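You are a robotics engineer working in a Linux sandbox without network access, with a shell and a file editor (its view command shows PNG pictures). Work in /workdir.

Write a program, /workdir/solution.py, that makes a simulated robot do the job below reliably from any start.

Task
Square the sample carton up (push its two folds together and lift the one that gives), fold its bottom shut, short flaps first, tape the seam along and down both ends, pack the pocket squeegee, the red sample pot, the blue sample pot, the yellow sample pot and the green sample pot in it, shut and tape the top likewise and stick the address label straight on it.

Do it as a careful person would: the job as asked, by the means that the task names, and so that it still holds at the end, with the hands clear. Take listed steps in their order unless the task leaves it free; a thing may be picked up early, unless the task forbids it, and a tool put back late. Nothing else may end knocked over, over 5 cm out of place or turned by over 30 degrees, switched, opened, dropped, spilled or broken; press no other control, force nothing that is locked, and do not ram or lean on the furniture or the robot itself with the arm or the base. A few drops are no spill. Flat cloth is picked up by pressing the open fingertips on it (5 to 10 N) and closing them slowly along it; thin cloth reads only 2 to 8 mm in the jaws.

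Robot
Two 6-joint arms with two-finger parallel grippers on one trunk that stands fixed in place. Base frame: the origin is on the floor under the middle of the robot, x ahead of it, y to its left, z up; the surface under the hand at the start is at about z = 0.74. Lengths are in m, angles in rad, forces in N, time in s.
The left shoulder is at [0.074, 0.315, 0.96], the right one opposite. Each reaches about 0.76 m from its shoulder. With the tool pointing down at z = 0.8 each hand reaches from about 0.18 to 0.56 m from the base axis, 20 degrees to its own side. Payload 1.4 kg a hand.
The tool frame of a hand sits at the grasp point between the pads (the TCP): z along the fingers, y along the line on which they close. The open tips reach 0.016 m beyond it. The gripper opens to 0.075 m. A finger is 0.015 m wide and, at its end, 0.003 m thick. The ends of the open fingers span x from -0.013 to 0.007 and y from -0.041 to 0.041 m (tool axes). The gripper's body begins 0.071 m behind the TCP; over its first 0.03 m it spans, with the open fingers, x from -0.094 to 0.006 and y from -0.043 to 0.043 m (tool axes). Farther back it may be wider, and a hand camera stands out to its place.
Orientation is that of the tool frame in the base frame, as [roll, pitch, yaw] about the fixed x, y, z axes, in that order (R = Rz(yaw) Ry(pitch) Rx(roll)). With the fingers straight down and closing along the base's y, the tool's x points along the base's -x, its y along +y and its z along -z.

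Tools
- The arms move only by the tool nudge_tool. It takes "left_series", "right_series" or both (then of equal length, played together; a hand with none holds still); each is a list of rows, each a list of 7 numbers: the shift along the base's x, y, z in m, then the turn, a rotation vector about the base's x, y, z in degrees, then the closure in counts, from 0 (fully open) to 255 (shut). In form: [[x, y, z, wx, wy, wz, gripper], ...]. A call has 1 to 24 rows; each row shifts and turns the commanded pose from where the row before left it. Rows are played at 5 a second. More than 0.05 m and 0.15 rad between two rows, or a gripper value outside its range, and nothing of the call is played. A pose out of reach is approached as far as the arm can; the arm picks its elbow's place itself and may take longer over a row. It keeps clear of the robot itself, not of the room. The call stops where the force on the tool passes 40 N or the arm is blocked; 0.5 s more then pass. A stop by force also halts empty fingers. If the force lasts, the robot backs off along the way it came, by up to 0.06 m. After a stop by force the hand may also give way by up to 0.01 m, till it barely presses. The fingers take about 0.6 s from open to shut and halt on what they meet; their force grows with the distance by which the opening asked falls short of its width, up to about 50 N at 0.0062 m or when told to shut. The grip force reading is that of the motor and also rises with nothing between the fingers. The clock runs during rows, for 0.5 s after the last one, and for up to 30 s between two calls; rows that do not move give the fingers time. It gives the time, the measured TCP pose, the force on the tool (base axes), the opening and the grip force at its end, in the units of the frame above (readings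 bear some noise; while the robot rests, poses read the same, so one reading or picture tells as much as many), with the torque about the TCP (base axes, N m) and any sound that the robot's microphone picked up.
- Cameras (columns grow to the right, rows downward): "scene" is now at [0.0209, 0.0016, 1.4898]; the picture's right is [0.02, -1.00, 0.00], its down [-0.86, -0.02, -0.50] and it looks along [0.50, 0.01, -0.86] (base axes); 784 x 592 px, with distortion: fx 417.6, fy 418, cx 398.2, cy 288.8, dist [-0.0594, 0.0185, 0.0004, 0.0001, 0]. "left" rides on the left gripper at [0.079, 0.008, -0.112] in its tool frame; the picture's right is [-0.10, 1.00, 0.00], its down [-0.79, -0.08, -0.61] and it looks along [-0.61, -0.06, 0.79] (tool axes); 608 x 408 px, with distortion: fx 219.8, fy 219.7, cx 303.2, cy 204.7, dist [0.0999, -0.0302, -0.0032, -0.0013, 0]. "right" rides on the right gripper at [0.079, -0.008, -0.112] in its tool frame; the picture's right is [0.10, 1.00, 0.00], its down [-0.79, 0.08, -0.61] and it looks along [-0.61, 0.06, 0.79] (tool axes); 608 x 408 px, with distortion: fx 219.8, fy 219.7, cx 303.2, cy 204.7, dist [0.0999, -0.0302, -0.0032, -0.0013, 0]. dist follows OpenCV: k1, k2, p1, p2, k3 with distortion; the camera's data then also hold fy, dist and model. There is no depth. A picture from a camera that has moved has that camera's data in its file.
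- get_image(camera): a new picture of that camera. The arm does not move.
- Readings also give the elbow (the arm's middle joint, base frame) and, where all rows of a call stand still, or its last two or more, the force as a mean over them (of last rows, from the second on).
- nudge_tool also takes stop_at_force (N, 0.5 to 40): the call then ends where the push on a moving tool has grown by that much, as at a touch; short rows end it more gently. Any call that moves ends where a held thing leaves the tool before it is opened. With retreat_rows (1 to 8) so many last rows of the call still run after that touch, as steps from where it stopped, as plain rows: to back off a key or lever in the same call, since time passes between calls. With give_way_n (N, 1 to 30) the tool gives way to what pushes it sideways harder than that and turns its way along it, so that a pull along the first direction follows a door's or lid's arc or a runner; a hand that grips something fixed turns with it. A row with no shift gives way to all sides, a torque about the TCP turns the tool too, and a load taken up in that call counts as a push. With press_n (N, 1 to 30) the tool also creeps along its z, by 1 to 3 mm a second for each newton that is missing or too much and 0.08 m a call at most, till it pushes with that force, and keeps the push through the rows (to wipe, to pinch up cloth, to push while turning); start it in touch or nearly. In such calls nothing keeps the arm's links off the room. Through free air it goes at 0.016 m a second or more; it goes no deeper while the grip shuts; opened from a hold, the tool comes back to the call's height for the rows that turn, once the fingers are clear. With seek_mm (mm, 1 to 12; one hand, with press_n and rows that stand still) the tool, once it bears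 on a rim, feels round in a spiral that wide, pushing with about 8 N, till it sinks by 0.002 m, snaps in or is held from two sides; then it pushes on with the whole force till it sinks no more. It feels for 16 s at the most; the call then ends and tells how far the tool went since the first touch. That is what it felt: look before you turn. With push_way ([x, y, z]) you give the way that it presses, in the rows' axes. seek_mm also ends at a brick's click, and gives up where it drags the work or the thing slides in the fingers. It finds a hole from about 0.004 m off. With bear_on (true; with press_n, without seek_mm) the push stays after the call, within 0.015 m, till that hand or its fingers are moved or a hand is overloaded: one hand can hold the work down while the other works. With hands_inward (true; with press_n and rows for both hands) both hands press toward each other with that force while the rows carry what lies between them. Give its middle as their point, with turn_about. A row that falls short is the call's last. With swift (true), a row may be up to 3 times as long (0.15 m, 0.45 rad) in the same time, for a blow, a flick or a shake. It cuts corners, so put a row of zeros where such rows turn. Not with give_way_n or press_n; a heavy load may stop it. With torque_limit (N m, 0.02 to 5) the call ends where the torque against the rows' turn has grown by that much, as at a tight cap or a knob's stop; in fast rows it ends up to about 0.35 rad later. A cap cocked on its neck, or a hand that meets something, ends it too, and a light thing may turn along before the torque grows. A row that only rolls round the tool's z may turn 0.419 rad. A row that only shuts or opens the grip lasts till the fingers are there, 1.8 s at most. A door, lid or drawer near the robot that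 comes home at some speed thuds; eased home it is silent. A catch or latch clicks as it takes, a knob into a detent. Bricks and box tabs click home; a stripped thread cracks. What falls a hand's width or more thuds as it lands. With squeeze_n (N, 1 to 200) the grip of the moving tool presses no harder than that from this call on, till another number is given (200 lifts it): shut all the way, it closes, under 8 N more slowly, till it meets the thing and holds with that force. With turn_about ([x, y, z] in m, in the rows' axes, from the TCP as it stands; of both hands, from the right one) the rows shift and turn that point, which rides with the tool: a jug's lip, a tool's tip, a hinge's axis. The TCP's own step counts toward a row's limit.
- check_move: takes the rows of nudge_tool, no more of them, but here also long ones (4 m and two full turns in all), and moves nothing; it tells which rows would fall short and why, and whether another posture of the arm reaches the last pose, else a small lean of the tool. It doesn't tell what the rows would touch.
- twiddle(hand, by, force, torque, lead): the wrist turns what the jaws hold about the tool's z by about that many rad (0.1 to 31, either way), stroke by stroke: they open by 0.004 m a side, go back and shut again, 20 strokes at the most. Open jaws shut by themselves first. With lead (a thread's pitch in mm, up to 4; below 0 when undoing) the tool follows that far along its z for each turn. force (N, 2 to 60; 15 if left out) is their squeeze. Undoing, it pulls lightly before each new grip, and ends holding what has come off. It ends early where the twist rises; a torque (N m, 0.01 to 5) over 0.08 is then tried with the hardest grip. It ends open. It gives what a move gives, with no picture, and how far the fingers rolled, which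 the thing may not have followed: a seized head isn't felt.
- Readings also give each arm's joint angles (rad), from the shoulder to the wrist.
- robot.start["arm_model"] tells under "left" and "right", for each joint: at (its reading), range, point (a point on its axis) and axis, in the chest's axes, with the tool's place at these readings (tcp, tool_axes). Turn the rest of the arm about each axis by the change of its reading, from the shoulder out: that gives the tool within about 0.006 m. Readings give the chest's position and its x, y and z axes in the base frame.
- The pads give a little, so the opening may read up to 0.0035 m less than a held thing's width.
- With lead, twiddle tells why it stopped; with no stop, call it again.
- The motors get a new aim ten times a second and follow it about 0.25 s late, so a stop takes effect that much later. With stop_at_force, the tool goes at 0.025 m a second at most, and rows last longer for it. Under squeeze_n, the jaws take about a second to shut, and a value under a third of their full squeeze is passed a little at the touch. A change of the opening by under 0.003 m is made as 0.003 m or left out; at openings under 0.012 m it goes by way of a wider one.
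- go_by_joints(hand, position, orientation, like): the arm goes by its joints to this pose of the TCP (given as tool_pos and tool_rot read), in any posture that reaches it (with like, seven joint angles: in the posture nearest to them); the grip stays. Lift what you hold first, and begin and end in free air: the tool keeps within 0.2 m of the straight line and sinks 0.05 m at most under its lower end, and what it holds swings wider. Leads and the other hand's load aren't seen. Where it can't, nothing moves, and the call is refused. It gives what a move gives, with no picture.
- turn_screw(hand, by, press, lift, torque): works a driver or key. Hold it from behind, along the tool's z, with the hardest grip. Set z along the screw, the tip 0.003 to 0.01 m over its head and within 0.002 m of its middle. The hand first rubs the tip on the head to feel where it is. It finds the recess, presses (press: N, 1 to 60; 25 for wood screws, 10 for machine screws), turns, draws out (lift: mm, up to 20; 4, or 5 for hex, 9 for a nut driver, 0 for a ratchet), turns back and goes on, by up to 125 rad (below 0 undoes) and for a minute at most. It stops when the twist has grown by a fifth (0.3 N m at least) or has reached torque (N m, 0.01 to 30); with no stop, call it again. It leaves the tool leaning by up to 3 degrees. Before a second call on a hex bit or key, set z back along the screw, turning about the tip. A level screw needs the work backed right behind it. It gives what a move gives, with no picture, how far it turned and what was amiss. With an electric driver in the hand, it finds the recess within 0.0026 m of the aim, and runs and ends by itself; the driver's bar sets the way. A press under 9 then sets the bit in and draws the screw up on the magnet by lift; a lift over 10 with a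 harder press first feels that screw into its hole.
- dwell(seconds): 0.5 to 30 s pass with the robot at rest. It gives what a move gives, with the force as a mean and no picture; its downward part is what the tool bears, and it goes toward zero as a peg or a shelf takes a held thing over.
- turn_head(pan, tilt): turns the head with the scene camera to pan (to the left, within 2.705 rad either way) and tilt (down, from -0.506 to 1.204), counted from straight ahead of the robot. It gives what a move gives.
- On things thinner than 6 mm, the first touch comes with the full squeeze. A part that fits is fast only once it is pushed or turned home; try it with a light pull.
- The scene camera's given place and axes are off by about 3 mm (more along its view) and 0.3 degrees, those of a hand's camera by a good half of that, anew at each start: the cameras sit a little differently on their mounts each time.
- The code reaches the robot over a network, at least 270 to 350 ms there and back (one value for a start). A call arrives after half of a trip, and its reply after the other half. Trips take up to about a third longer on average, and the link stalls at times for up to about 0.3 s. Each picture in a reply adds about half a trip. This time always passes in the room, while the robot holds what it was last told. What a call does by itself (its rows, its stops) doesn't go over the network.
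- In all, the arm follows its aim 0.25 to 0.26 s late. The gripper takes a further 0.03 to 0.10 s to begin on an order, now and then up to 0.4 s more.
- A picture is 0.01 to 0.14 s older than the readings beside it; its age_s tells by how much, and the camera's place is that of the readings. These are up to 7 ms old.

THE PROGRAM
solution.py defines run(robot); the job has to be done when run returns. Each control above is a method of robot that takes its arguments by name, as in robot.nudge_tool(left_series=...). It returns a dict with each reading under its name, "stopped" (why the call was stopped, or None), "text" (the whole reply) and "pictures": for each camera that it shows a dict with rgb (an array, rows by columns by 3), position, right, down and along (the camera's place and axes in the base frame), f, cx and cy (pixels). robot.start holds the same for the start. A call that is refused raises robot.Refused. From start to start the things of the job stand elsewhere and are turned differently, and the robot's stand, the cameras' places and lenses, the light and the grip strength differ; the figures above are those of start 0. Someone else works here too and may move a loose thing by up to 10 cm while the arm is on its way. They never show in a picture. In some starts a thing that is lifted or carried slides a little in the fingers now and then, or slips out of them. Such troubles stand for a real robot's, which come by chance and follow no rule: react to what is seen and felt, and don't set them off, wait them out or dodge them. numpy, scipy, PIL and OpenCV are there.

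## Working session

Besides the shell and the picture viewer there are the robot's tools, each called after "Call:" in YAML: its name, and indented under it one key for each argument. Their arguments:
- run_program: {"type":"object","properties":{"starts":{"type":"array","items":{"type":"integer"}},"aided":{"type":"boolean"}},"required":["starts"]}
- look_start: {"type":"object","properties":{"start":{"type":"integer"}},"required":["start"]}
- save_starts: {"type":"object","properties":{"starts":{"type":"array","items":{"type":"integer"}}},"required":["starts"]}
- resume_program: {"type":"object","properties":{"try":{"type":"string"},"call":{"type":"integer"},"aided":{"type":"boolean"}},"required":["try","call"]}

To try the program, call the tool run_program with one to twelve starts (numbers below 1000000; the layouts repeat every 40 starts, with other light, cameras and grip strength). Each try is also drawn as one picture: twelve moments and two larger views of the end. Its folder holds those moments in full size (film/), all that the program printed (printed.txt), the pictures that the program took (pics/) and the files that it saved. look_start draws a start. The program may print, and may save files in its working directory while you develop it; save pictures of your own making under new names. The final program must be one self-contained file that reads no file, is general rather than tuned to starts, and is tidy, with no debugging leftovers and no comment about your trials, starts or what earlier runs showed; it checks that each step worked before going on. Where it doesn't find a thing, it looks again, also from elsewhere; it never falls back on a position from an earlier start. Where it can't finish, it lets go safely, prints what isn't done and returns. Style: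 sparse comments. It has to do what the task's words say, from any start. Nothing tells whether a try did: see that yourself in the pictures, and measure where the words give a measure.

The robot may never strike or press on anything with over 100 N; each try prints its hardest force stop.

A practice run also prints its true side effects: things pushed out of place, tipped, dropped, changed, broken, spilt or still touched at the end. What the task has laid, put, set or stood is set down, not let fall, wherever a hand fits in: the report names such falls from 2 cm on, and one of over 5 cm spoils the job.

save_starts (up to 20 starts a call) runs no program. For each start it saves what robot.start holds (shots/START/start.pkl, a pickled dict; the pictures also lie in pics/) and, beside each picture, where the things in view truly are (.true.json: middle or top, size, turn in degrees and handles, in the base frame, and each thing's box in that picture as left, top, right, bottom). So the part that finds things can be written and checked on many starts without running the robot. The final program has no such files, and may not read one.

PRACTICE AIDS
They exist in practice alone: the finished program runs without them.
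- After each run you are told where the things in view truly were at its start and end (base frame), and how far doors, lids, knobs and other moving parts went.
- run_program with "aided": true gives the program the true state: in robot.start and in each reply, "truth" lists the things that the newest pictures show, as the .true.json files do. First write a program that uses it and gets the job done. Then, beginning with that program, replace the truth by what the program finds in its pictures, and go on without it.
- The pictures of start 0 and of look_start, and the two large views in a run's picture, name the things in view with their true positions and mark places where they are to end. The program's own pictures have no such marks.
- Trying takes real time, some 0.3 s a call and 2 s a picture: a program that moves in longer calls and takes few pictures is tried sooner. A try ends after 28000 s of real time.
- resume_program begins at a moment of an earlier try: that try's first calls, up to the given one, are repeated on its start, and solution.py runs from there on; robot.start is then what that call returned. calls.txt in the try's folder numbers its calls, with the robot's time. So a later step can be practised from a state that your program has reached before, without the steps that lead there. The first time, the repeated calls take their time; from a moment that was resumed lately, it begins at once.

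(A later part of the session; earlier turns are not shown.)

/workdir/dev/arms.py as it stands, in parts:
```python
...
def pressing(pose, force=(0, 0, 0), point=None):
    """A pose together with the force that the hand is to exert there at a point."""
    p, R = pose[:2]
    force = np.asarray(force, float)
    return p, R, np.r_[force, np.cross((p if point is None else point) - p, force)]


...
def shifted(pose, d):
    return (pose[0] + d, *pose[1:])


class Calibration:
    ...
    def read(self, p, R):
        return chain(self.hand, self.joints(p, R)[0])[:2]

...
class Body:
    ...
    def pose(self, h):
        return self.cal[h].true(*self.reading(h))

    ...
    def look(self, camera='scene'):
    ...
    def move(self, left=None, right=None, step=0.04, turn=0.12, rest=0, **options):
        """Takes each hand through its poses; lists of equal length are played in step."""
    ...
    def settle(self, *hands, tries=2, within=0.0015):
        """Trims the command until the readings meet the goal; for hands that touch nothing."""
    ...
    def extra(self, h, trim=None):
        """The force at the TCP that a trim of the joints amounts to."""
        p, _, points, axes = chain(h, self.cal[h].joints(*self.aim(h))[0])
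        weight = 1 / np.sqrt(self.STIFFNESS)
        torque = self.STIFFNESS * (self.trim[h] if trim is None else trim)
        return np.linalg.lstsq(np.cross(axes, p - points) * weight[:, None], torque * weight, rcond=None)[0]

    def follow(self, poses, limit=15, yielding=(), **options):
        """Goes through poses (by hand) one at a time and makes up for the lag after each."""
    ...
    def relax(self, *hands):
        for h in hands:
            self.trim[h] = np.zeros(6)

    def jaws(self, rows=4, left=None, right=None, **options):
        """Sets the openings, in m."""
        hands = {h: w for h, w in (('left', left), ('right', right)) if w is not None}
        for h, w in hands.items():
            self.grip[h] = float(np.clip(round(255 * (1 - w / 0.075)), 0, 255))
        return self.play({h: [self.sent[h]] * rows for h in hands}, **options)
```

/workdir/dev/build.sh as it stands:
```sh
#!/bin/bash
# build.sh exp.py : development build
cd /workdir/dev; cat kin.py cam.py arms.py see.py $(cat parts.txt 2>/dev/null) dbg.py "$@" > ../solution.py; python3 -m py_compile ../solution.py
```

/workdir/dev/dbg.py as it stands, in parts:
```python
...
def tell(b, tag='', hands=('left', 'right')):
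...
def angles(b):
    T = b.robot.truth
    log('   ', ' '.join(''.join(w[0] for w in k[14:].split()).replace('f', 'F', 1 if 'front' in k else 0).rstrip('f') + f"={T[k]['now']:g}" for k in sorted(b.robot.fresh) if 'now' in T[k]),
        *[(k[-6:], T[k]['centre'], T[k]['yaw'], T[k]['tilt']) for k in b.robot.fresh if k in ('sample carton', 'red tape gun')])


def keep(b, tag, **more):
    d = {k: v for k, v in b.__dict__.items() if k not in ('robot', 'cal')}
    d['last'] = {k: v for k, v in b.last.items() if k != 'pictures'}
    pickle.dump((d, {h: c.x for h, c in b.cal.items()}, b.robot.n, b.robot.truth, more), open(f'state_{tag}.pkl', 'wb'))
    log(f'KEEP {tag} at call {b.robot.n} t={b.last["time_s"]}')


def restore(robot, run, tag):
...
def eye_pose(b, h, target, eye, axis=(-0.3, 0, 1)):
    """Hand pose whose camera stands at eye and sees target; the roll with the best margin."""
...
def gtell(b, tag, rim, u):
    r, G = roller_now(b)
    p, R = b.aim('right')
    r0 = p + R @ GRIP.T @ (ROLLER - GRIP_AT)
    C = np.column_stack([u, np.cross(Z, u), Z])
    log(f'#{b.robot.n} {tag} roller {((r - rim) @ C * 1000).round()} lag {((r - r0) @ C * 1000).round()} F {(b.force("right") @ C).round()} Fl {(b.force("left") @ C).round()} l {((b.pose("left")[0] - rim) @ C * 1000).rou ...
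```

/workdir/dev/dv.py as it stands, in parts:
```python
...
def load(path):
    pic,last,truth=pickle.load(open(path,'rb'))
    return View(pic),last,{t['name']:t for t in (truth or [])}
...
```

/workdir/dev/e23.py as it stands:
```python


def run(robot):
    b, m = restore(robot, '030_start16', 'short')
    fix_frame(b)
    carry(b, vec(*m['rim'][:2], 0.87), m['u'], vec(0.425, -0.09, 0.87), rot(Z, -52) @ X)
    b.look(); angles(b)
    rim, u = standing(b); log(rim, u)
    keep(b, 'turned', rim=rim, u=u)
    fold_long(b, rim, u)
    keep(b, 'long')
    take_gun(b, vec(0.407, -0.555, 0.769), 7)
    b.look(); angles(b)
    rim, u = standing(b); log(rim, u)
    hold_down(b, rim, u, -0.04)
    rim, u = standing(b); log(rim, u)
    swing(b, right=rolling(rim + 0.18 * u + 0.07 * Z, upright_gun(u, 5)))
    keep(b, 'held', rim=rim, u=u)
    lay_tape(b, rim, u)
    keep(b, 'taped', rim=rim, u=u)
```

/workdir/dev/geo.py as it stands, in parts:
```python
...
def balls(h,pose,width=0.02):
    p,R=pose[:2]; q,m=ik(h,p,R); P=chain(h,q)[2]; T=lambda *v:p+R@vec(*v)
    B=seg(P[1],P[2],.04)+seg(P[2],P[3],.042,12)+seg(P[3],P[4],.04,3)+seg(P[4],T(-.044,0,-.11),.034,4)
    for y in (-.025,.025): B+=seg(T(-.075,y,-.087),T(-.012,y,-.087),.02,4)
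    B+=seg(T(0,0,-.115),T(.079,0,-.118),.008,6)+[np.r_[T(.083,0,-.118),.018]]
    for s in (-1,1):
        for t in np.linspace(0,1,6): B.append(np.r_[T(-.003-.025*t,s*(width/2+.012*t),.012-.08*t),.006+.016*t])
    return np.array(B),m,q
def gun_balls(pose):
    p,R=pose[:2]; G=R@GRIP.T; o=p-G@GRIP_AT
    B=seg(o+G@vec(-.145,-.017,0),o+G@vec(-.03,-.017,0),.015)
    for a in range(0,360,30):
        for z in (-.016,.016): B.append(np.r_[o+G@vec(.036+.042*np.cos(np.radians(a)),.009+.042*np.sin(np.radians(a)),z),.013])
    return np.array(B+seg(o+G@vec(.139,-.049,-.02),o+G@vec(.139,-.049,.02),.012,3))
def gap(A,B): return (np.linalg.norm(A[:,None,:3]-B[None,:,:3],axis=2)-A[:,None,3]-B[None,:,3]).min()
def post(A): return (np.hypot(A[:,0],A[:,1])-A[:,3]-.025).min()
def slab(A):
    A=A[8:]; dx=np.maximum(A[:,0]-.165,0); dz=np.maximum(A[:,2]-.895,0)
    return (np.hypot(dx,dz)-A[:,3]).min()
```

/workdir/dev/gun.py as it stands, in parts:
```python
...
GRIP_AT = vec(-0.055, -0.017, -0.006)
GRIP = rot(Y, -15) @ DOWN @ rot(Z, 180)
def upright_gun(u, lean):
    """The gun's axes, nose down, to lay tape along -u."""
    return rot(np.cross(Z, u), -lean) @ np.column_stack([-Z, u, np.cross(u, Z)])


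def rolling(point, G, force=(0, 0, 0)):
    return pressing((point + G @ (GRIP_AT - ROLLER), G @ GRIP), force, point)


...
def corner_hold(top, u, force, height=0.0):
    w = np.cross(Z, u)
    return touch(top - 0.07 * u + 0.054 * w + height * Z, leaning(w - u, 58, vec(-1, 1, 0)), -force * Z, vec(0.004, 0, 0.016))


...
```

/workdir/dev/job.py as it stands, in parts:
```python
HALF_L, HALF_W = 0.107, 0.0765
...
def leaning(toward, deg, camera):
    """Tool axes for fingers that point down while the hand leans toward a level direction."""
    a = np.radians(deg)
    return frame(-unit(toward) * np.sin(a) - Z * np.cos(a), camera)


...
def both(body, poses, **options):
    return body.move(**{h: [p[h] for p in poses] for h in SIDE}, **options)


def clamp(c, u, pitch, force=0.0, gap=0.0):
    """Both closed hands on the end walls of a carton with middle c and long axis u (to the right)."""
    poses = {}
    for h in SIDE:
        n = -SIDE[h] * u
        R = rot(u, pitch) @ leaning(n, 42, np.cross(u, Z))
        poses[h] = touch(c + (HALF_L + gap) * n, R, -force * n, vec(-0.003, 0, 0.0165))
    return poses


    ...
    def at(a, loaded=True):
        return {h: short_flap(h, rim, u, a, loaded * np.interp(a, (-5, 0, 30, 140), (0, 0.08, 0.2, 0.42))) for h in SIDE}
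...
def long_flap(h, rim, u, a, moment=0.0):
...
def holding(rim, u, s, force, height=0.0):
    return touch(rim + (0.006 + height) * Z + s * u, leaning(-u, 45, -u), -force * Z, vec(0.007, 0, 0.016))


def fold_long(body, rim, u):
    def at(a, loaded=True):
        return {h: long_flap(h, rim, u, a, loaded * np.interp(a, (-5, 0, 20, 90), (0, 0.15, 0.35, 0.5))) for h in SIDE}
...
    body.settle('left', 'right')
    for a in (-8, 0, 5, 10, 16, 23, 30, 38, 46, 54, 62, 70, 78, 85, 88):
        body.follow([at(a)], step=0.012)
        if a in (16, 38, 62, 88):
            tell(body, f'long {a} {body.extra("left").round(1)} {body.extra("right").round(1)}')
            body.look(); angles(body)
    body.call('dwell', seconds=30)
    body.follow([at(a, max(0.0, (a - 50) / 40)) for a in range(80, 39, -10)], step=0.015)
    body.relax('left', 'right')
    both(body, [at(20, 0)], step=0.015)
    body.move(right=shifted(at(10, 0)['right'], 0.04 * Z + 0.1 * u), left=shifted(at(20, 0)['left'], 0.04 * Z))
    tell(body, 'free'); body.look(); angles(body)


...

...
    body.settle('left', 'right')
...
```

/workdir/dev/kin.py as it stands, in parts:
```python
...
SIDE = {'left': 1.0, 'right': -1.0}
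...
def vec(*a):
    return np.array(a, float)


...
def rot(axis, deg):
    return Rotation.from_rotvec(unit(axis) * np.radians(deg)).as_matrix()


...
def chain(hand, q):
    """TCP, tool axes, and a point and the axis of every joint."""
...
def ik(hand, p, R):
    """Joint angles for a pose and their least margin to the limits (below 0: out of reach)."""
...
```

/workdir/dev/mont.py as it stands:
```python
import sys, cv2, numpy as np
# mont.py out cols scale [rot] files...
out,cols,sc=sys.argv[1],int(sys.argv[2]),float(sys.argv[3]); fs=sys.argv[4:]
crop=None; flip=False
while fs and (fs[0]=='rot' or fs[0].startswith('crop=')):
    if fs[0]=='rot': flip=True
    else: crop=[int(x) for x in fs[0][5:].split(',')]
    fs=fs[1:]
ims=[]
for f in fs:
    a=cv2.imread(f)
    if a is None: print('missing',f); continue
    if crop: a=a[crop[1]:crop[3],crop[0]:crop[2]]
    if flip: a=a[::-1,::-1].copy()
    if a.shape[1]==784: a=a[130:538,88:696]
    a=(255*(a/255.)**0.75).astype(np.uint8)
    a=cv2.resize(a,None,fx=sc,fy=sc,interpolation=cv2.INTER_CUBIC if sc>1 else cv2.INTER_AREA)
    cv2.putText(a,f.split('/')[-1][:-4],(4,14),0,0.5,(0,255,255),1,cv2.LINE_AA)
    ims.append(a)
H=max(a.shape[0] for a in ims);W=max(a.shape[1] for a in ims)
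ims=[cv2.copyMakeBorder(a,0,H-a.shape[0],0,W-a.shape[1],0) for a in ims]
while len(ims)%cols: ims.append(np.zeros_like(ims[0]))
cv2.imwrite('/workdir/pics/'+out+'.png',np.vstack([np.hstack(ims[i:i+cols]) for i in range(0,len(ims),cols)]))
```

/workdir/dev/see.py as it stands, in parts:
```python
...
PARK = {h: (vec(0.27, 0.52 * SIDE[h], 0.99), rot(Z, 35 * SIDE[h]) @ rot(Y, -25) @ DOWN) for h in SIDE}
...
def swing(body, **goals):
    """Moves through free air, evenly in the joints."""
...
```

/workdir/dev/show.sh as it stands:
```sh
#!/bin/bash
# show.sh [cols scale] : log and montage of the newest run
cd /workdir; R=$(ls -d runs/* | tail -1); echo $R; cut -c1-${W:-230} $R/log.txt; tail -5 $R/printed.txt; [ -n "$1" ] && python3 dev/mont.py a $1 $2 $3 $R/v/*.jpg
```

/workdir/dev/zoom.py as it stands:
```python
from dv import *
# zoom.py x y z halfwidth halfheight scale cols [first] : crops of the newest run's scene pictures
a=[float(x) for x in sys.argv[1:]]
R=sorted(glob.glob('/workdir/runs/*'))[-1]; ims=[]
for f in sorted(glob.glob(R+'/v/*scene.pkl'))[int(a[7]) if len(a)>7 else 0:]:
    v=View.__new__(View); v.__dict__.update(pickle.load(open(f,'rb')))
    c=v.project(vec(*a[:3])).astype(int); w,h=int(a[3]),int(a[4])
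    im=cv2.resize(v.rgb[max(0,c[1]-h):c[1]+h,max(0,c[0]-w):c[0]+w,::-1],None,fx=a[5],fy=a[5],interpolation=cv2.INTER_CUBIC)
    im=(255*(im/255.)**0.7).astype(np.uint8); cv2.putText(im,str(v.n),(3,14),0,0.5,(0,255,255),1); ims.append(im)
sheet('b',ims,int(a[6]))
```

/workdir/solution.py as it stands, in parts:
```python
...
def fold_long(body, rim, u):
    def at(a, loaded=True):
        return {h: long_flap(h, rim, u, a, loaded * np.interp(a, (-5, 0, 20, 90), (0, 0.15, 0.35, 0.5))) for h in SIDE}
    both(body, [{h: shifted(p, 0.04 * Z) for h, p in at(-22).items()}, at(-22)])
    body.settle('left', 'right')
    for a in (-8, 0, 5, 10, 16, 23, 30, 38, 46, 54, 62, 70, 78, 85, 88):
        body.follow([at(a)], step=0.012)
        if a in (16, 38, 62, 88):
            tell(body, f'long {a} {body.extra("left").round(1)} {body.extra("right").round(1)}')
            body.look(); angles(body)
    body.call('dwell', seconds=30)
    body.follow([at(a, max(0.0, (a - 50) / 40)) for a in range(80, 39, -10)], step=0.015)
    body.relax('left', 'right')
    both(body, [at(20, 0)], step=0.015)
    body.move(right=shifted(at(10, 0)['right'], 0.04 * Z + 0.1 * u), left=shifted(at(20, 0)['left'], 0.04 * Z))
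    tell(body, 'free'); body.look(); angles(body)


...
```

```bash
cd /workdir/dev; python3 - <<'E'
s=open('job.py').read()
a=s.index('def carry(')
s=s[:a]+'''def carry(body, c, u, c1, u1, pitch=48):
    swing(body, **clamp(c + 0.1 * Z, u, pitch, 0, 0.04))
    both(body, [clamp(c, u, pitch, 0, 0.02)])
    body.settle('left', 'right')
    both(body, [clamp(c, u, pitch), clamp(c, u, pitch, 6), clamp(c + 0.02 * Z, u, pitch, 6), clamp(c1 + 0.02 * Z, u1, pitch, 6),
                clamp(c1 - 0.002 * Z, u1, pitch, 6), clamp(c1, u1, pitch), clamp(c1, u1, pitch, 0, 0.03)], step=0.012, turn=0.05)
    both(body, [clamp(c1 + 0.15 * Z, u1, pitch + 8, 0, 0.03)])
'''
s=s.replace("    both(body, [{h: shifted(p, 0.04 * Z) for h, p in at(-22).items()}, at(-22)])\n","    swing(body, **{h: shifted(p, 0.05 * Z) for h, p in at(-22).items()})\n    both(body, [at(-22)])\n")
open('job.py','w').write(s)
E
cat > k9.py <<'E'
from geo import *
import geo
c=vec(0.425,-0.09,0.87); u=rot(Z,-52)@X; rim=vec(*c[:2],0.913)
print([round(ik(h,*clamp(c+0.15*Z,u,56,0,0.03)[h][:2])[1],2) for h in SIDE])
for a,dz in ((-22,0.05),(-22,0),(0,0),(30,0),(60,0),(88,0)):
    P={h:shifted(long_flap(h,rim,u,a),dz*Z) for h in SIDE}; B={h:balls(h,P[h],0) for h in SIDE}
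    print(a,dz,[ (round(B[h][1],2),P[h][0].round(3)) for h in SIDE], gap(B['left'][0],B['right'][0]).round(3), [post(B[h][0]).round(3) for h in SIDE])
for h in SIDE:
    q0=ik(h,*clamp(c+0.15*Z,u,56,0,0.03)[h][:2])[0]; q1=ik(h,*shifted(long_flap(h,rim,u,-22),0.05*Z)[:2])[0]
    print(h,[((chain(h,q0+(q1-q0)*t)[0]-rim)@np.column_stack([u,np.cross(Z,u),Z])*1000).round() for t in np.linspace(0,1,6)])
for s_,f,z in ((-0.04,0,0.08),(-0.04,0,0)):
    print('hold',balls('left',holding(rim,u,s_,f,z))[1])
print('corner',balls('left',corner_hold(rim+0.006*Z,u,0))[1],balls('left',corner_hold(rim+0.006*Z,u,0,0.03))[1])
top,end,r=rim+0.006*Z,HALF_L+0.002,0.012
for s_,z,l in ((.18,.064,5),(end+r+.015,-.055,5),(end+r,.018,8),(.025,r,15),(-.02,r,20),(-.085,r,36),(-.1,r,42),(-end-r,-.012,47),(-end-r,-.058,47),(-end-r,-.058,32),(-end-.03,0,22),(-end-.02,.06,15),(.2,.07,10)):
    P=rolling(top+s_*u+z*Z,upright_gun(u,l)); B,m,q=balls('right',P); A=np.r_[B,gun_balls(P)]
    print(round(s_,3),z,l,round(m,2),post(B).round(3),slab(B).round(3),gap(A,balls('left',holding(rim,u,-.04,0),0.036)[0]).round(3),gap(A,balls('left',corner_hold(top,u,0),0)[0]).round(3))
E
python3 k9.py
```

```text
[np.float64(0.75), np.float64(-0.14)]
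-22 0.05 [(np.float64(0.58), array([ 0.502, -0.011,  1.025])), (np.float64(0.68), array([ 0.342, -0.172,  1.019]))] 0.189 [np.float64(0.236), np.float64(0.239)]
-22 0 [(np.float64(0.8), array([ 0.502, -0.011,  0.975])), (np.float64(0.84), array([ 0.342, -0.172,  0.969]))] 0.189 [np.float64(0.236), np.float64(0.239)]
0 0 [(np.float64(0.87), array([ 0.486, -0.024,  0.98 ])), (np.float64(0.86), array([ 0.358, -0.159,  0.974]))] 0.155 [np.float64(0.234), np.float64(0.239)]
30 0 [(np.float64(0.82), array([ 0.464, -0.041,  0.975])), (np.float64(0.88), array([ 0.381, -0.139,  0.973]))] 0.105 [np.float64(0.23), np.float64(0.239)]
60 0 [(np.float64(0.78), array([ 0.448, -0.053,  0.956])), (np.float64(0.91), array([ 0.399, -0.122,  0.959]))] 0.06 [np.float64(0.226), np.float64(0.238)]
88 0 [(np.float64(0.77), array([ 0.441, -0.059,  0.931])), (np.float64(0.91), array([ 0.407, -0.115,  0.936]))] 0.042 [np.float64(0.224), np.float64(0.238)]
left [array([-148.,  -12.,  111.]), array([-105.,   -4.,  106.]), array([-68.,  11., 102.]), array([-40.,  35., 101.]), array([-21.,  68., 104.]), array([-15., 109., 112.])]
right [array([148., -12., 111.]), array([120., -22., 125.]), array([ 91., -39., 132.]), array([ 62., -62., 132.]), array([ 36., -88., 123.]), array([  14., -115.,  106.])]
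hold 0.9707585359602242
hold 1.2781404459516765
corner 0.5691042597766627 0.5691042597766627
0.18 0.064 5 0.85 0.247 0.285 0.204 0.239
0.136 -0.055 5 0.95 0.244 0.261 0.148 0.197
0.121 0.018 8 1.03 0.239 0.286 0.139 0.175
0.025 0.012 15 1.04 0.224 0.232 0.037 0.082
-0.02 0.012 20 1.01 0.192 0.208 -0.017 0.044
-0.085 0.012 36 0.86 0.097 0.167 -0.045 0.027
-0.1 0.012 42 0.74 0.07 0.155 -0.041 0.034
-0.121 -0.012 47 0.63 0.046 0.12 -0.021 0.025
-0.121 -0.058 47 0.63 0.046 0.075 -0.013 0.049
-0.121 -0.058 32 0.83 0.084 0.1 -0.02 0.04
-0.139 0 22 0.94 0.104 0.161 -0.048 0.06
-0.129 0.06 15 1.1 0.135 0.225 -0.035 0.059
0.2 0.07 10 0.84 0.247 0.285 0.224 0.26
```

```bash
cd /workdir/dev; python3 - <<'E'
s=open('job.py').read()
s=s.replace("def clamp(c, u, pitch, force=0.0, gap=0.0):","def clamp(c, u, pitch, force=0.0, gap=0.0, lean=42):").replace("leaning(n, 42, np.cross(u, Z))","leaning(n, lean, np.cross(u, Z))")
s=s.replace("both(body, [clamp(c1 + 0.15 * Z, u1, pitch + 8, 0, 0.03)])","both(body, [clamp(c1 + 0.16 * Z, u1, pitch, 0, 0.03, 10)])")
open('job.py','w').write(s)
E
python3 - <<'E'
from geo import *
c=vec(0.425,-0.09,0.87); u=rot(Z,-52)@X
print([round(ik(h,*clamp(c+0.16*Z,u,48,0,0.03,10)[h][:2])[1],2) for h in SIDE])
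E
./build.sh e23.py
```

```text
[np.float64(0.1), np.float64(0.74)]
```

Call:
resume_program:
  try: "030_start16"
  call: 134
  aided: true

```text
start 16: the program ran to its end; ended at 522 s after 100 calls; force stops 0; side effects: parcel back bottom is still touched; parcel gun is still touched; picture: runs/039_start16/film.png
truly, at the start (base frame, m): sample carton middle [0.407, -0.03, 0.742], turned -85.0 degrees; pocket squeegee middle [0.456, 0.258, 0.755], turned 105.0 degrees; sample carton inside top [0.363, -0.034, 0.818], turned -85.0 degrees; red sample pot middle [0.387, 0.2, 0.765], turned 90.0 degrees; blue sample pot middle [0.37, 0.285, 0.765], turned 99.0 degrees; yellow sample pot middle [0.304, 0.183, 0.765], turned 108.0 degrees; green sample pot middle [0.287, 0.268, 0.765], turned 117.0 degrees; address label middle [0.483, -0.394, 0.815], turned -91.0 degrees; sample carton front bottom flap middle [0.319, -0.038, 0.742], turned to 0.0 degrees (shut 90.0, open 0.0); sample carton left bottom flap middle [0.32, -0.007, 0.748], turned to 0.0 degrees (shut 90.0, open 0.0); sample carton back bottom flap middle [0.331, -0.187, 0.751], turned to 0.0 degrees (shut 90.0, open 0.0); goods tray middle [0.379, 0.243, 0.746], turned 102.0 degrees; sample carton left wall middle [0.405, 0.0, 0.748], turned to 2.0 degrees (shut 90.0, open 0.0); sample carton back wall middle [0.419, -0.18, 0.751], turned to 178.0 degrees (shut 90.0, open 0.0); sample carton left top flap middle [0.49, 0.006, 0.748], turned to 0.0 degrees (shut 90.0, open 0.0); sample carton front top flap middle [0.496, -0.023, 0.742], turned to 0.0 degrees (shut 90.0, open 0.0)
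truly, at the end (base frame, m): sample carton middle [0.385, -0.129, 0.866], turned -43.0 degrees; pocket squeegee middle [0.456, 0.258, 0.755], turned 105.0 degrees; sample carton inside top [0.437, -0.073, 0.911], turned -43.0 degrees; red sample pot middle [0.387, 0.2, 0.765], turned 90.0 degrees; blue sample pot middle [0.37, 0.285, 0.765], turned 99.0 degrees; yellow sample pot middle [0.304, 0.183, 0.765], turned 108.0 degrees; green sample pot middle [0.287, 0.268, 0.765], turned 117.0 degrees; address label middle [0.483, -0.394, 0.815], turned -91.0 degrees; sample carton left bottom flap middle [0.387, -0.028, 0.911], turned to 92.9 degrees (shut 90.0, open 0.0); red tape gun middle [0.596, -0.229, 1.126], turned -52.0 degrees; sample carton back bottom flap middle [0.465, -0.047, 0.917], turned to 90.4 degrees (shut 90.0, open 0.0); sample carton left wall middle [0.36, -0.001, 0.866], turned to 88.8 degrees (shut 90.0, open 0.0); sample carton back wall middle [0.491, -0.019, 0.866], turned to 91.2 degrees (shut 90.0, open 0.0); sample carton front bottom flap middle [0.411, -0.101, 0.917], turned to 90.4 degrees (shut 90.0, open 0.0); sample carton right bottom flap middle [0.489, -0.12, 0.912], turned to 92.0 degrees (shut 90.0, open 0.0); sample carton left top flap middle [0.36, -0.002, 0.782], turned to 1.2 degrees (shut 90.0, open 0.0)
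truly, parts that move: sample carton front bottom flap turns from 90 (shut) to 0 (open) degrees: 0 at the start, 0 to 90.5 on the way, 90.4 at the end; sample carton left bottom flap turns from 90 (shut) to 0 (open) degrees: 0 at the start, 0 to 150.7 on the way, 92.9 at the end; sample carton back bottom flap turns from 90 (shut) to 0 (open) degrees: 0 at the start, 0 to 90.4 on the way, 90.4 at the end; sample carton left wall turns from 90 (shut) to 0 (open) degrees: 2 at the start, 2 to 135 on the way, 88.8 at the end; sample carton back wall turns from 90 (shut) to 0 (open) degrees: 178 at the start, 45 to 178 on the way, 91.2 at the end; sample carton left top flap turns from 90 (shut) to 0 (open) degrees: 0 at the start, 0 to 1.8 on the way, 1.2 at the end; sample carton front top flap turns from 90 (shut) to 0 (open) degrees: 0 at the start, -4.2 to 3.5 on the way, 1.6 at the end; sample carton back top flap turns from 90 (shut) to 0 (open) degrees: 0 at the start, 0 to 9.6 on the way, 0.7 at the end
```

```bash
cd /workdir/dev; ./show.sh; python3 zoom.py 0.43 -0.09 0.9 130 110 1.5 4
```

```text
runs/039_start16
    bb=0 bw=88.5 Fb=0 Ft=1.2 lb=91.5 lt=1.3 lw=91.5 ('carton', [0.365, -0.138, 0.866], -53.0, 90)
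[ 0.426 -0.092  0.913] [ 0.6018 -0.7986  0.    ]
KEEP turned at call 142 t=338.8
#151 t=353.3 long 16 [-0.   0.7  1.2] [-1.3  0.3  0.8] | l [478. -33. 976.] lag [ 2.  3. -3.] [0.6 0.1 0.4] F [9. 2. 2.] w 0.0 | r [ 369. -151.  974.] lag [-2. -2. -1.] [-0.3  0.9  0. ] F [ 1. -2.  3.] w 0.0
    bb=9.2 bt=1 bw=89.9 Fb=11.3 Ft=1.1 lb=91.5 lw=90.1 rb=91.4 ('carton', [0.365, -0.139, 0.866], -51.0, 90)
#155 t=357.8 long 38 [-3.  -1.   2.4] [1.3 2.  2.3] | l [467. -43. 968.] lag [ 6.  4. -2.] [ 0.6 -0.7  1.4] F [4. 6. 1.] w 0.0 | r [ 382. -137.  964.] lag [-5. -2. -6.] [-0.9  1.5 -0.4] F [-8. -5.  2.] w 0.0
    bb=26.3 bt=0.9 bw=89.6 Fb=35.5 Ft=1.3 lb=91.5 lw=90.4 rb=91.4 ('carton', [0.365, -0.14, 0.866], -51.0, 90)
#159 t=362.1 long 62 [1.6 1.1 4.1] [-0.4  1.4  3.1] | l [437. -55. 946.] lag [-11.   2.  -8.] [ 1.1  2.8 -1.1] F [-3.  4.  2.] w 0.0 | r [ 406. -122.  963.] lag [5. 0. 5.] [-0.  -1.3 -0.2] F [-3. -2.  4.] w 0.0
    bb=77.8 bt=5.6 bw=88.3 Fb=37.1 Ft=-0.8 lb=91.5 lw=91.7 rb=91.3 ('carton', [0.391, -0.128, 0.866], -44.0, 90)
#164 t=367.8 long 88 [0.9 0.3 5.6] [-1.3  1.1 -1.1] | l [444. -62. 929.] lag [ 1. -1. -2.] [ 0.3 -0.1  0.2] F [-5.  2.  4.] w 0.0 | r [ 411. -114.  936.] lag [4. 3. 0.] [ 0.1 -1.   0.3] F [-0. -2. 11.] w 0.0
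    bb=90.4 bt=3.4 bw=88.4 Fb=82 Ft=2 lb=91.5 lw=91.5 rb=91.3 ('carton', [0.388, -0.13, 0.866], -44.0, 90)
#173 t=408.4 free | l [ 475.  -39. 1012.] lag [ 2. -1. -6.] [0.3 0.6 0. ] F [-2. -0. -3.] w 0.0 | r [ 424. -234. 1012.] lag [-3. -1. -4.] [-0.2 -0.   0.1] F [-6.  3. -4.] w 0.0
    bb=53.3 bt=0.7 bw=91.1 Fb=48.1 lb=91.4 lw=88.9 rb=91.3 rt=-0 ('carton', [0.384, -0.131, 0.866], -43.0, 90)
KEEP long at call 174 t=408.4
    bb=53.3 bt=0.7 bw=91.1 Fb=48.1 lb=91.4 lw=88.9 rb=91.3 ('carton', [0.384, -0.131, 0.866], -43.0, 90) ('pe gun', [0.391, -0.488, 1.011], 30.0, 1)
[ 0.437 -0.075  0.913] [ 0.7301 -0.6833  0.    ]
#196 t=448.5 held | l [396. -40. 928.] lag [-7.  4. -7.] [ 1.1  1.3 -0.3] F [-6.  4. 22.] w 36.7 | r [ 351. -530. 1007.] lag [-3. -2. -6.] [-0.1  0.9 -0.6] F [-1. -1. -4.] w 21.7
    bb=90.4 bw=91.2 Fb=90.4 lb=91.5 lt=1.3 lw=88.8 rb=91.3 ('carton', [0.385, -0.129, 0.866], -43.0, 90) ('pe gun', [0.391, -0.488, 1.011], 30.0, 1)
[ 0.438  -0.0735  0.913 ] [ 0.7325 -0.6808  0.    ]
KEEP held at call 199 t=458.8
#203 0.121 -0.055 5 True roller [118.  -2. -57.] lag [-3. -2. -2.] F [ 7.  3. -3.] Fl [-6.  0. 20.] l [-54.  -2.   9.]
#204 0.121 -0.012 5 True roller [118.  -4. -21.] lag [-3. -4. -9.] F [ 1. -1. -7.] Fl [-6. -0. 21.] l [-54.  -2.   9.]
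#205 0.121 0.018 8 True roller [115.  -1.  13.] lag [-6. -1. -5.] F [ 1. -1. -5.] Fl [-5. -1. 20.] l [-54.  -2.   9.]
#206 0.097 0.018 12 True roller [99.  2. 20.] lag [2. 2. 2.] F [ 3.  3. -0.] Fl [-5. -0. 20.] l [-54.  -2.   9.]
  #209 nudge_tool ['heard: rip']
#209 0.093 0.012 12 True roller [96.  2. 17.] lag [3. 2. 5.] F [3. 1. 5.] Fl [-6. -0. 20.] l [-54.  -2.   9.]
  #210 nudge_tool ['heard: rip, rip']
#210 0.025 0.012 15 True roller [42. -3. 16.] lag [17. -3.  4.] F [2. 4. 8.] Fl [-6. -1. 20.] l [-54.  -2.   9.]
    bb=90.4 bw=91.2 Fb=90.5 lb=92.9 lt=1.3 lw=88.8 rb=91.9 ('carton', [0.385, -0.129, 0.866], -43.0, 90) ('pe gun', [0.469, -0.113, 1.081], -44.0, 90)
KEEP half at call 211 t=479.6
    bb=90.4 bw=91.2 Fb=90.5 lb=92.9 lt=1.2 lw=88.8 rb=92 ('carton', [0.385, -0.129, 0.866], -43.0, 90) ('pe gun', [0.469, -0.113, 1.081], -44.0, 90)
  #222 nudge_tool ['heard: rip, rip, rip']
#222 -0.085 0.012 36 True roller [-73. -11.  14.] lag [ 12. -11.   2.] F [ 3. -1.  4.] Fl [-0.  0. 12.] l [-78.  65.   8.]
  #223 nudge_tool ['heard: rip']
#223 -0.117 0.006 45 True roller [-108.   -7.   15.] lag [ 9. -7.  9.] F [ 1. -1.  1.] Fl [-2. -0. 12.] l [-78.  65.   8.]
    bb=90.4 bw=91.2 Fb=90.5 lb=92.9 lt=1.2 lw=88.8 rb=92 ('carton', [0.385, -0.129, 0.866], -43.0, 90) ('pe gun', [0.307, 0.036, 1.063], -44.0, 90)
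#225 -0.121 -0.014 47 True roller [-82. -22.  14.] lag [ 39. -22.  28.] F [-1.  0. -0.] Fl [-1.  0. 11.] l [-78.  65.   8.]
#226 -0.121 -0.058 47 True roller [-66. -15.  11.] lag [ 55. -15.  69.] F [-1.  1.  7.] Fl [-2.  0. 11.] l [-78.  65.   8.]
    bb=90.4 bw=91.2 Fb=90.5 lb=92.9 lt=1.2 lw=88.8 rb=92 ('carton', [0.385, -0.129, 0.866], -43.0, 90) ('pe gun', [0.313, 0.024, 1.044], -46.0, 91)
KEEP down at call 227 t=507.3
#228 -0.121 -0.058 42 True roller [-58. -13.  11.] lag [ 63. -13.  69.] F [-2.  2.  7.] Fl [-1. -0. 12.] l [-78.  65.   8.]
#229 -0.121 -0.058 37 True roller [-54.  -8.  12.] lag [67. -8. 70.] F [-1. -2.  6.] Fl [-1.  0. 11.] l [-78.  65.   8.]
  #230 nudge_tool ['heard: rip']
#230 -0.121 -0.058 32 True roller [-51.  -1.  13.] lag [70. -1. 71.] F [-2. -0.  4.] Fl [-2.  1. 12.] l [-78.  65.   8.]
  #231 nudge_tool ['heard: rip']
#231 -0.139 0.000 22 True roller [-138.   -7.   -7.] lag [ 1. -7. -7.] F [-0. -0. -6.] Fl [-1. -0. 11.] l [-78.  65.   8.]
#232 -0.129 0.060 15 True roller [-129.   -7.   55.] lag [-0. -7. -5.] F [ -0.  -4. -10.] Fl [-1.  0. 11.] l [-78.  65.   8.]
  #233 nudge_tool ['heard: snap']
    bb=90.4 bw=91.2 Fb=90.4 lb=92.9 lt=1.2 lw=88.8 rb=92 ('carton', [0.385, -0.129, 0.866], -43.0, 90) ('pe gun', [0.596, -0.229, 1.126], -52.0, 89)
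KEEP taped at call 234 t=521.6
```

View /workdir/pics/b.png

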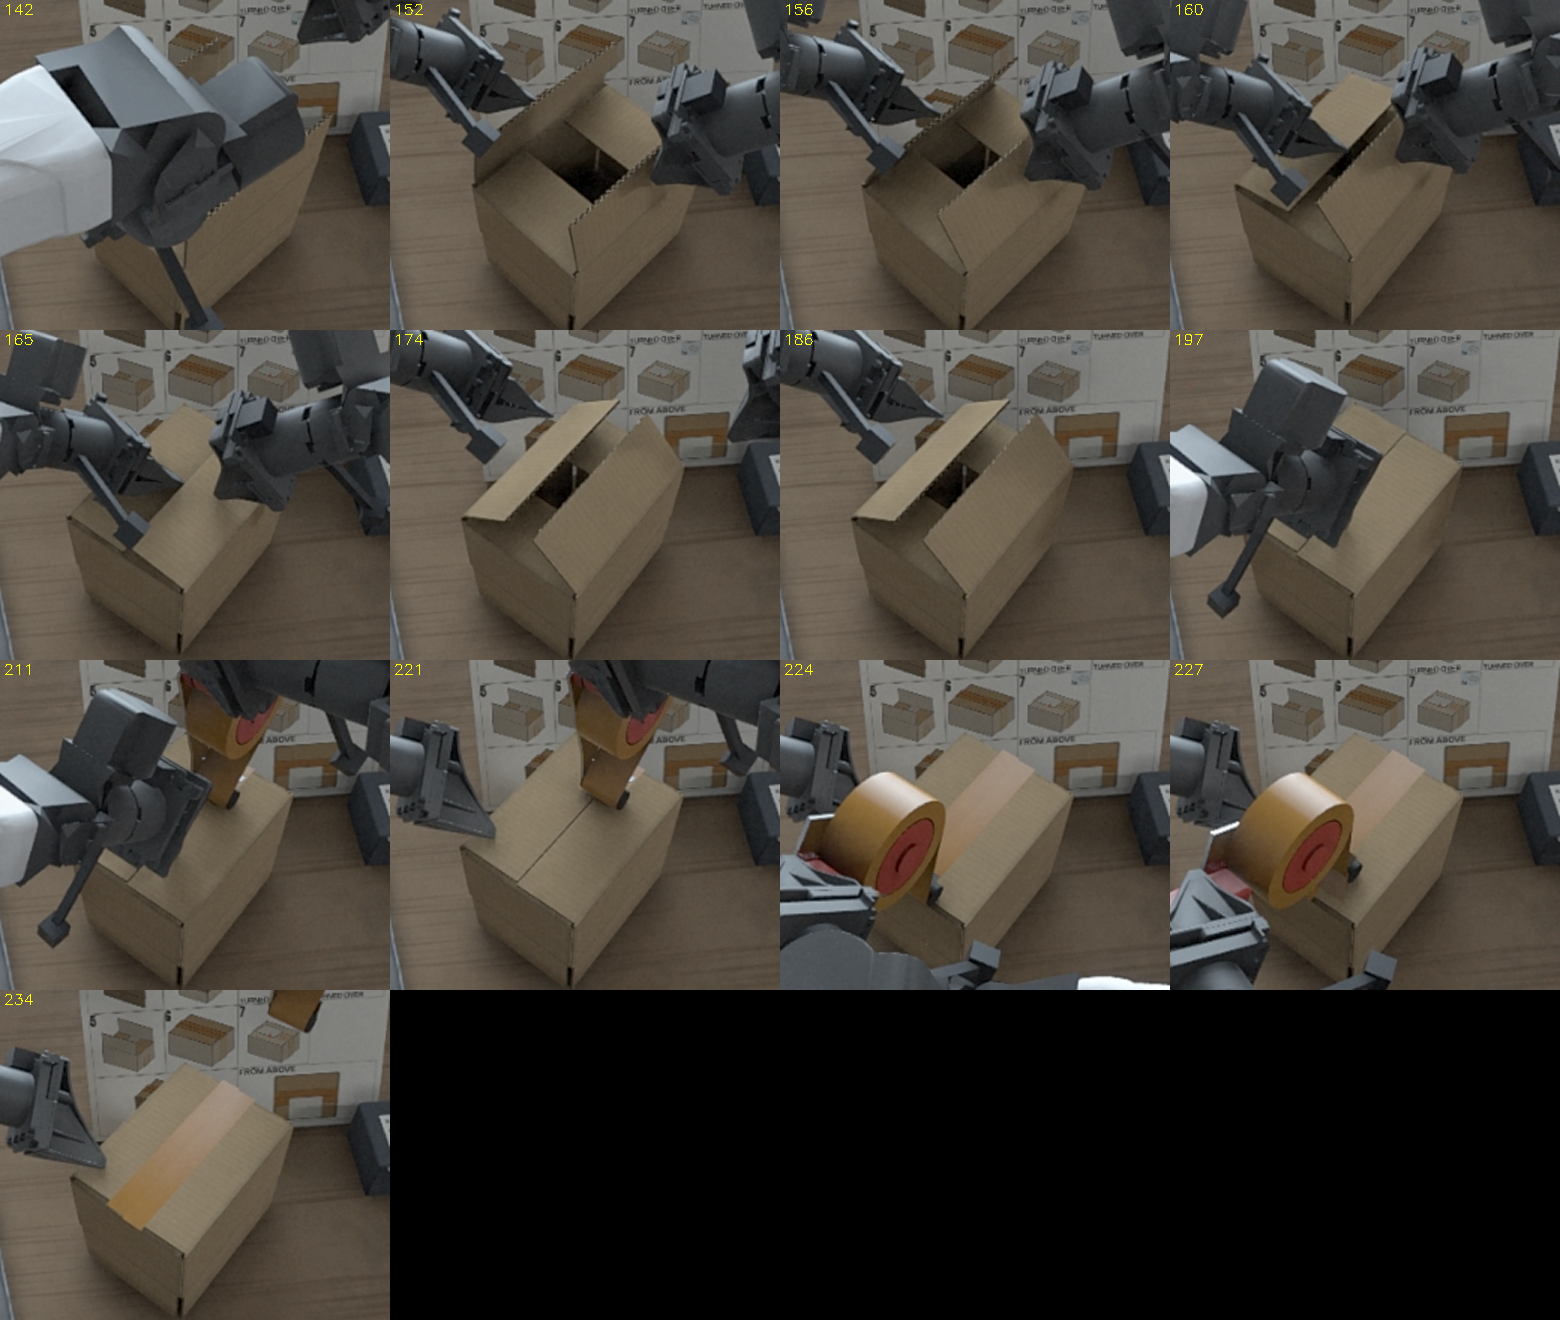

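```bash
cd /workdir/dev
cat > e24.py <<'E'


def run(robot):
    body, m = restore(robot, '039_start16', 'half')
    rim, u = m['rim'], m['u']
    top, end, r = rim + 0.006 * Z, HALF_L + 0.002, 0.012

    def at(s, z, lean, f=0 * u):
        return rolling(top + s * u + z * Z, upright_gun(u, lean), f)

    def roll(*way):
        for w in way:
            body.follow([{'right': at(*w)}], limit=6, yielding=('right',), step=0.008, turn=0.05)
            gtell(body, f'{w[0]:.3f} {w[1]:.3f} {w[2]} {body.extra("right").round(1)}', top, u)
    body.relax('left')
    p = pressing(body.pose('left'))
    body.move(left=[shifted(p, 0.02 * Z)], step=0.015)
    body.jaws(left=0, rows=1)
    body.move(left=[corner_hold(top, u, 0, 0.03), corner_hold(top, u, 0, 0.012)], step=0.02)
    body.settle('left')
    body.follow([{'left': corner_hold(top, u, f)} for f in (3, 8, 12, 12)], yielding=('left',), step=0.012)
    roll(*[(s, r, np.interp(s, (-0.1, -0.02, 0.025), (40, 20, 15)), -f * Z) for s, f in ((0.02, 8), (0, 8), (-0.02, 8), (-0.04, 8), (-0.06, 8), (-0.08, 7), (-0.095, 6))])
    keep(body, 'edge', rim=rim, u=u)
    body.relax('right')
    body.move(right=[at(-0.098, r + 0.002, 41), at(-0.105, r + 0.008, 42), at(-end - r - 0.008, r + 0.002, 45)], step=0.008, turn=0.05)
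    body.settle('right'); gtell(body, 'over', top, u)
    body.move(right=at(-end - r - 0.006, -0.012, 47), step=0.008)
    body.settle('right'); gtell(body, 'beside', top, u)
    body.look()
    roll((-end - r, -0.012, 47, 2 * u), (-end - r, -0.012, 47, 4 * u), *[(-end - r, z, 47, 4 * u) for z in (-0.024, -0.036, -0.048, -0.058)])
    body.look(); angles(body)
    keep(body, 'down', rim=rim, u=u)
    roll(*[(-end - r, -0.058, lean, 4 * u) for lean in (42, 37, 32)])
    body.relax('right')
    for w in ((-end - r - 0.002, -0.058, 32), (-end - 0.035, -0.05, 30), (-end - 0.035, 0.0, 22), (-end - 0.03, 0.06, 15)):
        body.move(right=at(*w), step=0.008, turn=0.05); gtell(body, str(w), top, u)
    body.move(right=at(0.2, 0.07, 10))
    body.look(); angles(body)
    body.relax('left')
    body.move(left=corner_hold(top, u, 0, 0.06))
    swing(body, left=PARK['left'])
    o, yaw = vec(0.407, -0.555, 0.769), 15
    R = rot(Z, yaw) @ GRIP
    g = o + rot(Z, 7) @ GRIP_AT
    swing(body, right=(g + vec(0, 0.05, 0.25), rot(Z, 15) @ R))
    body.move(right=[(g + 0.1 * Z, R), (g + 0.02 * Z, R)], step=0.025)
    body.settle('right'); tell(body, 'above')
    body.move(right=(g, R), step=0.008); tell(body, 'down')
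    body.load['right'] = 0.0, np.zeros(3)
    body.move(right=(g, R)); tell(body, 'unloaded')
    body.jaws(right=0.07)
    body.relax('right')
    body.move(right=[(g + 0.1 * Z, R), (g + 0.2 * Z, rot(Z, 15) @ R)])
    body.look(); angles(body)
    keep(body, 'taped', rim=rim, u=u)
    target = top + end * u - 0.03 * Z
    swing(body, right=eye_pose(body, 'right', target, target + 0.1 * u + 0.1 * np.cross(u, Z) + 0.17 * Z))
    body.look('right')
    swing(body, right=PARK['right'])
    body.look()
E
./build.sh e24.py
```

```text
(no output)
```

Call:
resume_program:
  try: "039_start16"
  call: 211
  aided: true

```text
start 16: the program ran to its end; ended at 575 s after 53 calls; force stops 0; side effects: none; picture: runs/040_start16/film.png
truly, at the start (base frame, m): sample carton middle [0.407, -0.03, 0.742], turned -85.0 degrees; pocket squeegee middle [0.456, 0.258, 0.755], turned 105.0 degrees; sample carton inside top [0.363, -0.034, 0.818], turned -85.0 degrees; red sample pot middle [0.387, 0.2, 0.765], turned 90.0 degrees; blue sample pot middle [0.37, 0.285, 0.765], turned 99.0 degrees; yellow sample pot middle [0.304, 0.183, 0.765], turned 108.0 degrees; green sample pot middle [0.287, 0.268, 0.765], turned 117.0 degrees; address label middle [0.483, -0.394, 0.815], turned -91.0 degrees; sample carton front bottom flap middle [0.319, -0.038, 0.742], turned to 0.0 degrees (shut 90.0, open 0.0); sample carton left bottom flap middle [0.32, -0.007, 0.748], turned to 0.0 degrees (shut 90.0, open 0.0); sample carton back bottom flap middle [0.331, -0.187, 0.751], turned to 0.0 degrees (shut 90.0, open 0.0); goods tray middle [0.379, 0.243, 0.746], turned 102.0 degrees; sample carton left wall middle [0.405, 0.0, 0.748], turned to 2.0 degrees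 (shut 90.0, open 0.0); sample carton back wall middle [0.419, -0.18, 0.751], turned to 178.0 degrees (shut 90.0, open 0.0); sample carton left top flap middle [0.49, 0.006, 0.748], turned to 0.0 degrees (shut 90.0, open 0.0); sample carton front top flap middle [0.496, -0.023, 0.742], turned to 0.0 degrees (shut 90.0, open 0.0)
truly, at the end (base frame, m): sample carton middle [0.39, -0.13, 0.866], turned -41.0 degrees; pocket squeegee middle [0.456, 0.258, 0.755], turned 105.0 degrees; sample carton inside top [0.44, -0.072, 0.911], turned -41.0 degrees; red sample pot middle [0.387, 0.2, 0.765], turned 90.0 degrees; blue sample pot middle [0.37, 0.285, 0.765], turned 99.0 degrees; yellow sample pot middle [0.304, 0.183, 0.765], turned 108.0 degrees; green sample pot middle [0.287, 0.268, 0.765], turned 117.0 degrees; address label middle [0.483, -0.394, 0.815], turned -91.0 degrees; red tape gun middle [0.405, -0.547, 0.769], turned 15.0 degrees; label feeder middle [0.509, -0.394, 0.777], turned -91.0 degrees; goods tray middle [0.379, 0.243, 0.746], turned 102.0 degrees; sample carton front bottom flap middle [0.415, -0.101, 0.917], turned to 90.4 degrees (shut 90.0, open 0.0)
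truly, parts that move: sample carton front bottom flap turns from 90 (shut) to 0 (open) degrees: 0 at the start, 0 to 90.5 on the way, 90.4 at the end; sample carton left bottom flap turns from 90 (shut) to 0 (open) degrees: 0 at the start, 0 to 92.9 on the way, 91.6 at the end; sample carton back bottom flap turns from 90 (shut) to 0 (open) degrees: 0 at the start, 0 to 90.4 on the way, 90.4 at the end; sample carton left wall turns from 90 (shut) to 0 (open) degrees: 2 at the start, 2 to 91.8 on the way, 88.8 at the end; sample carton back wall turns from 90 (shut) to 0 (open) degrees: 178 at the start, 88.2 to 178 on the way, 91.2 at the end; sample carton left top flap turns from 90 (shut) to 0 (open) degrees: 0 at the start, 0 to 1.3 on the way, 1.2 at the end; sample carton front top flap turns from 90 (shut) to 0 (open) degrees: 0 at the start, -0.3 to 3.5 on the way, 1 at the end; sample carton right bottom flap turns from 90 (shut) to 0 (open) degrees: 91.5 at the start, 91.3 to 92 on the way, 91.9 at the end
```

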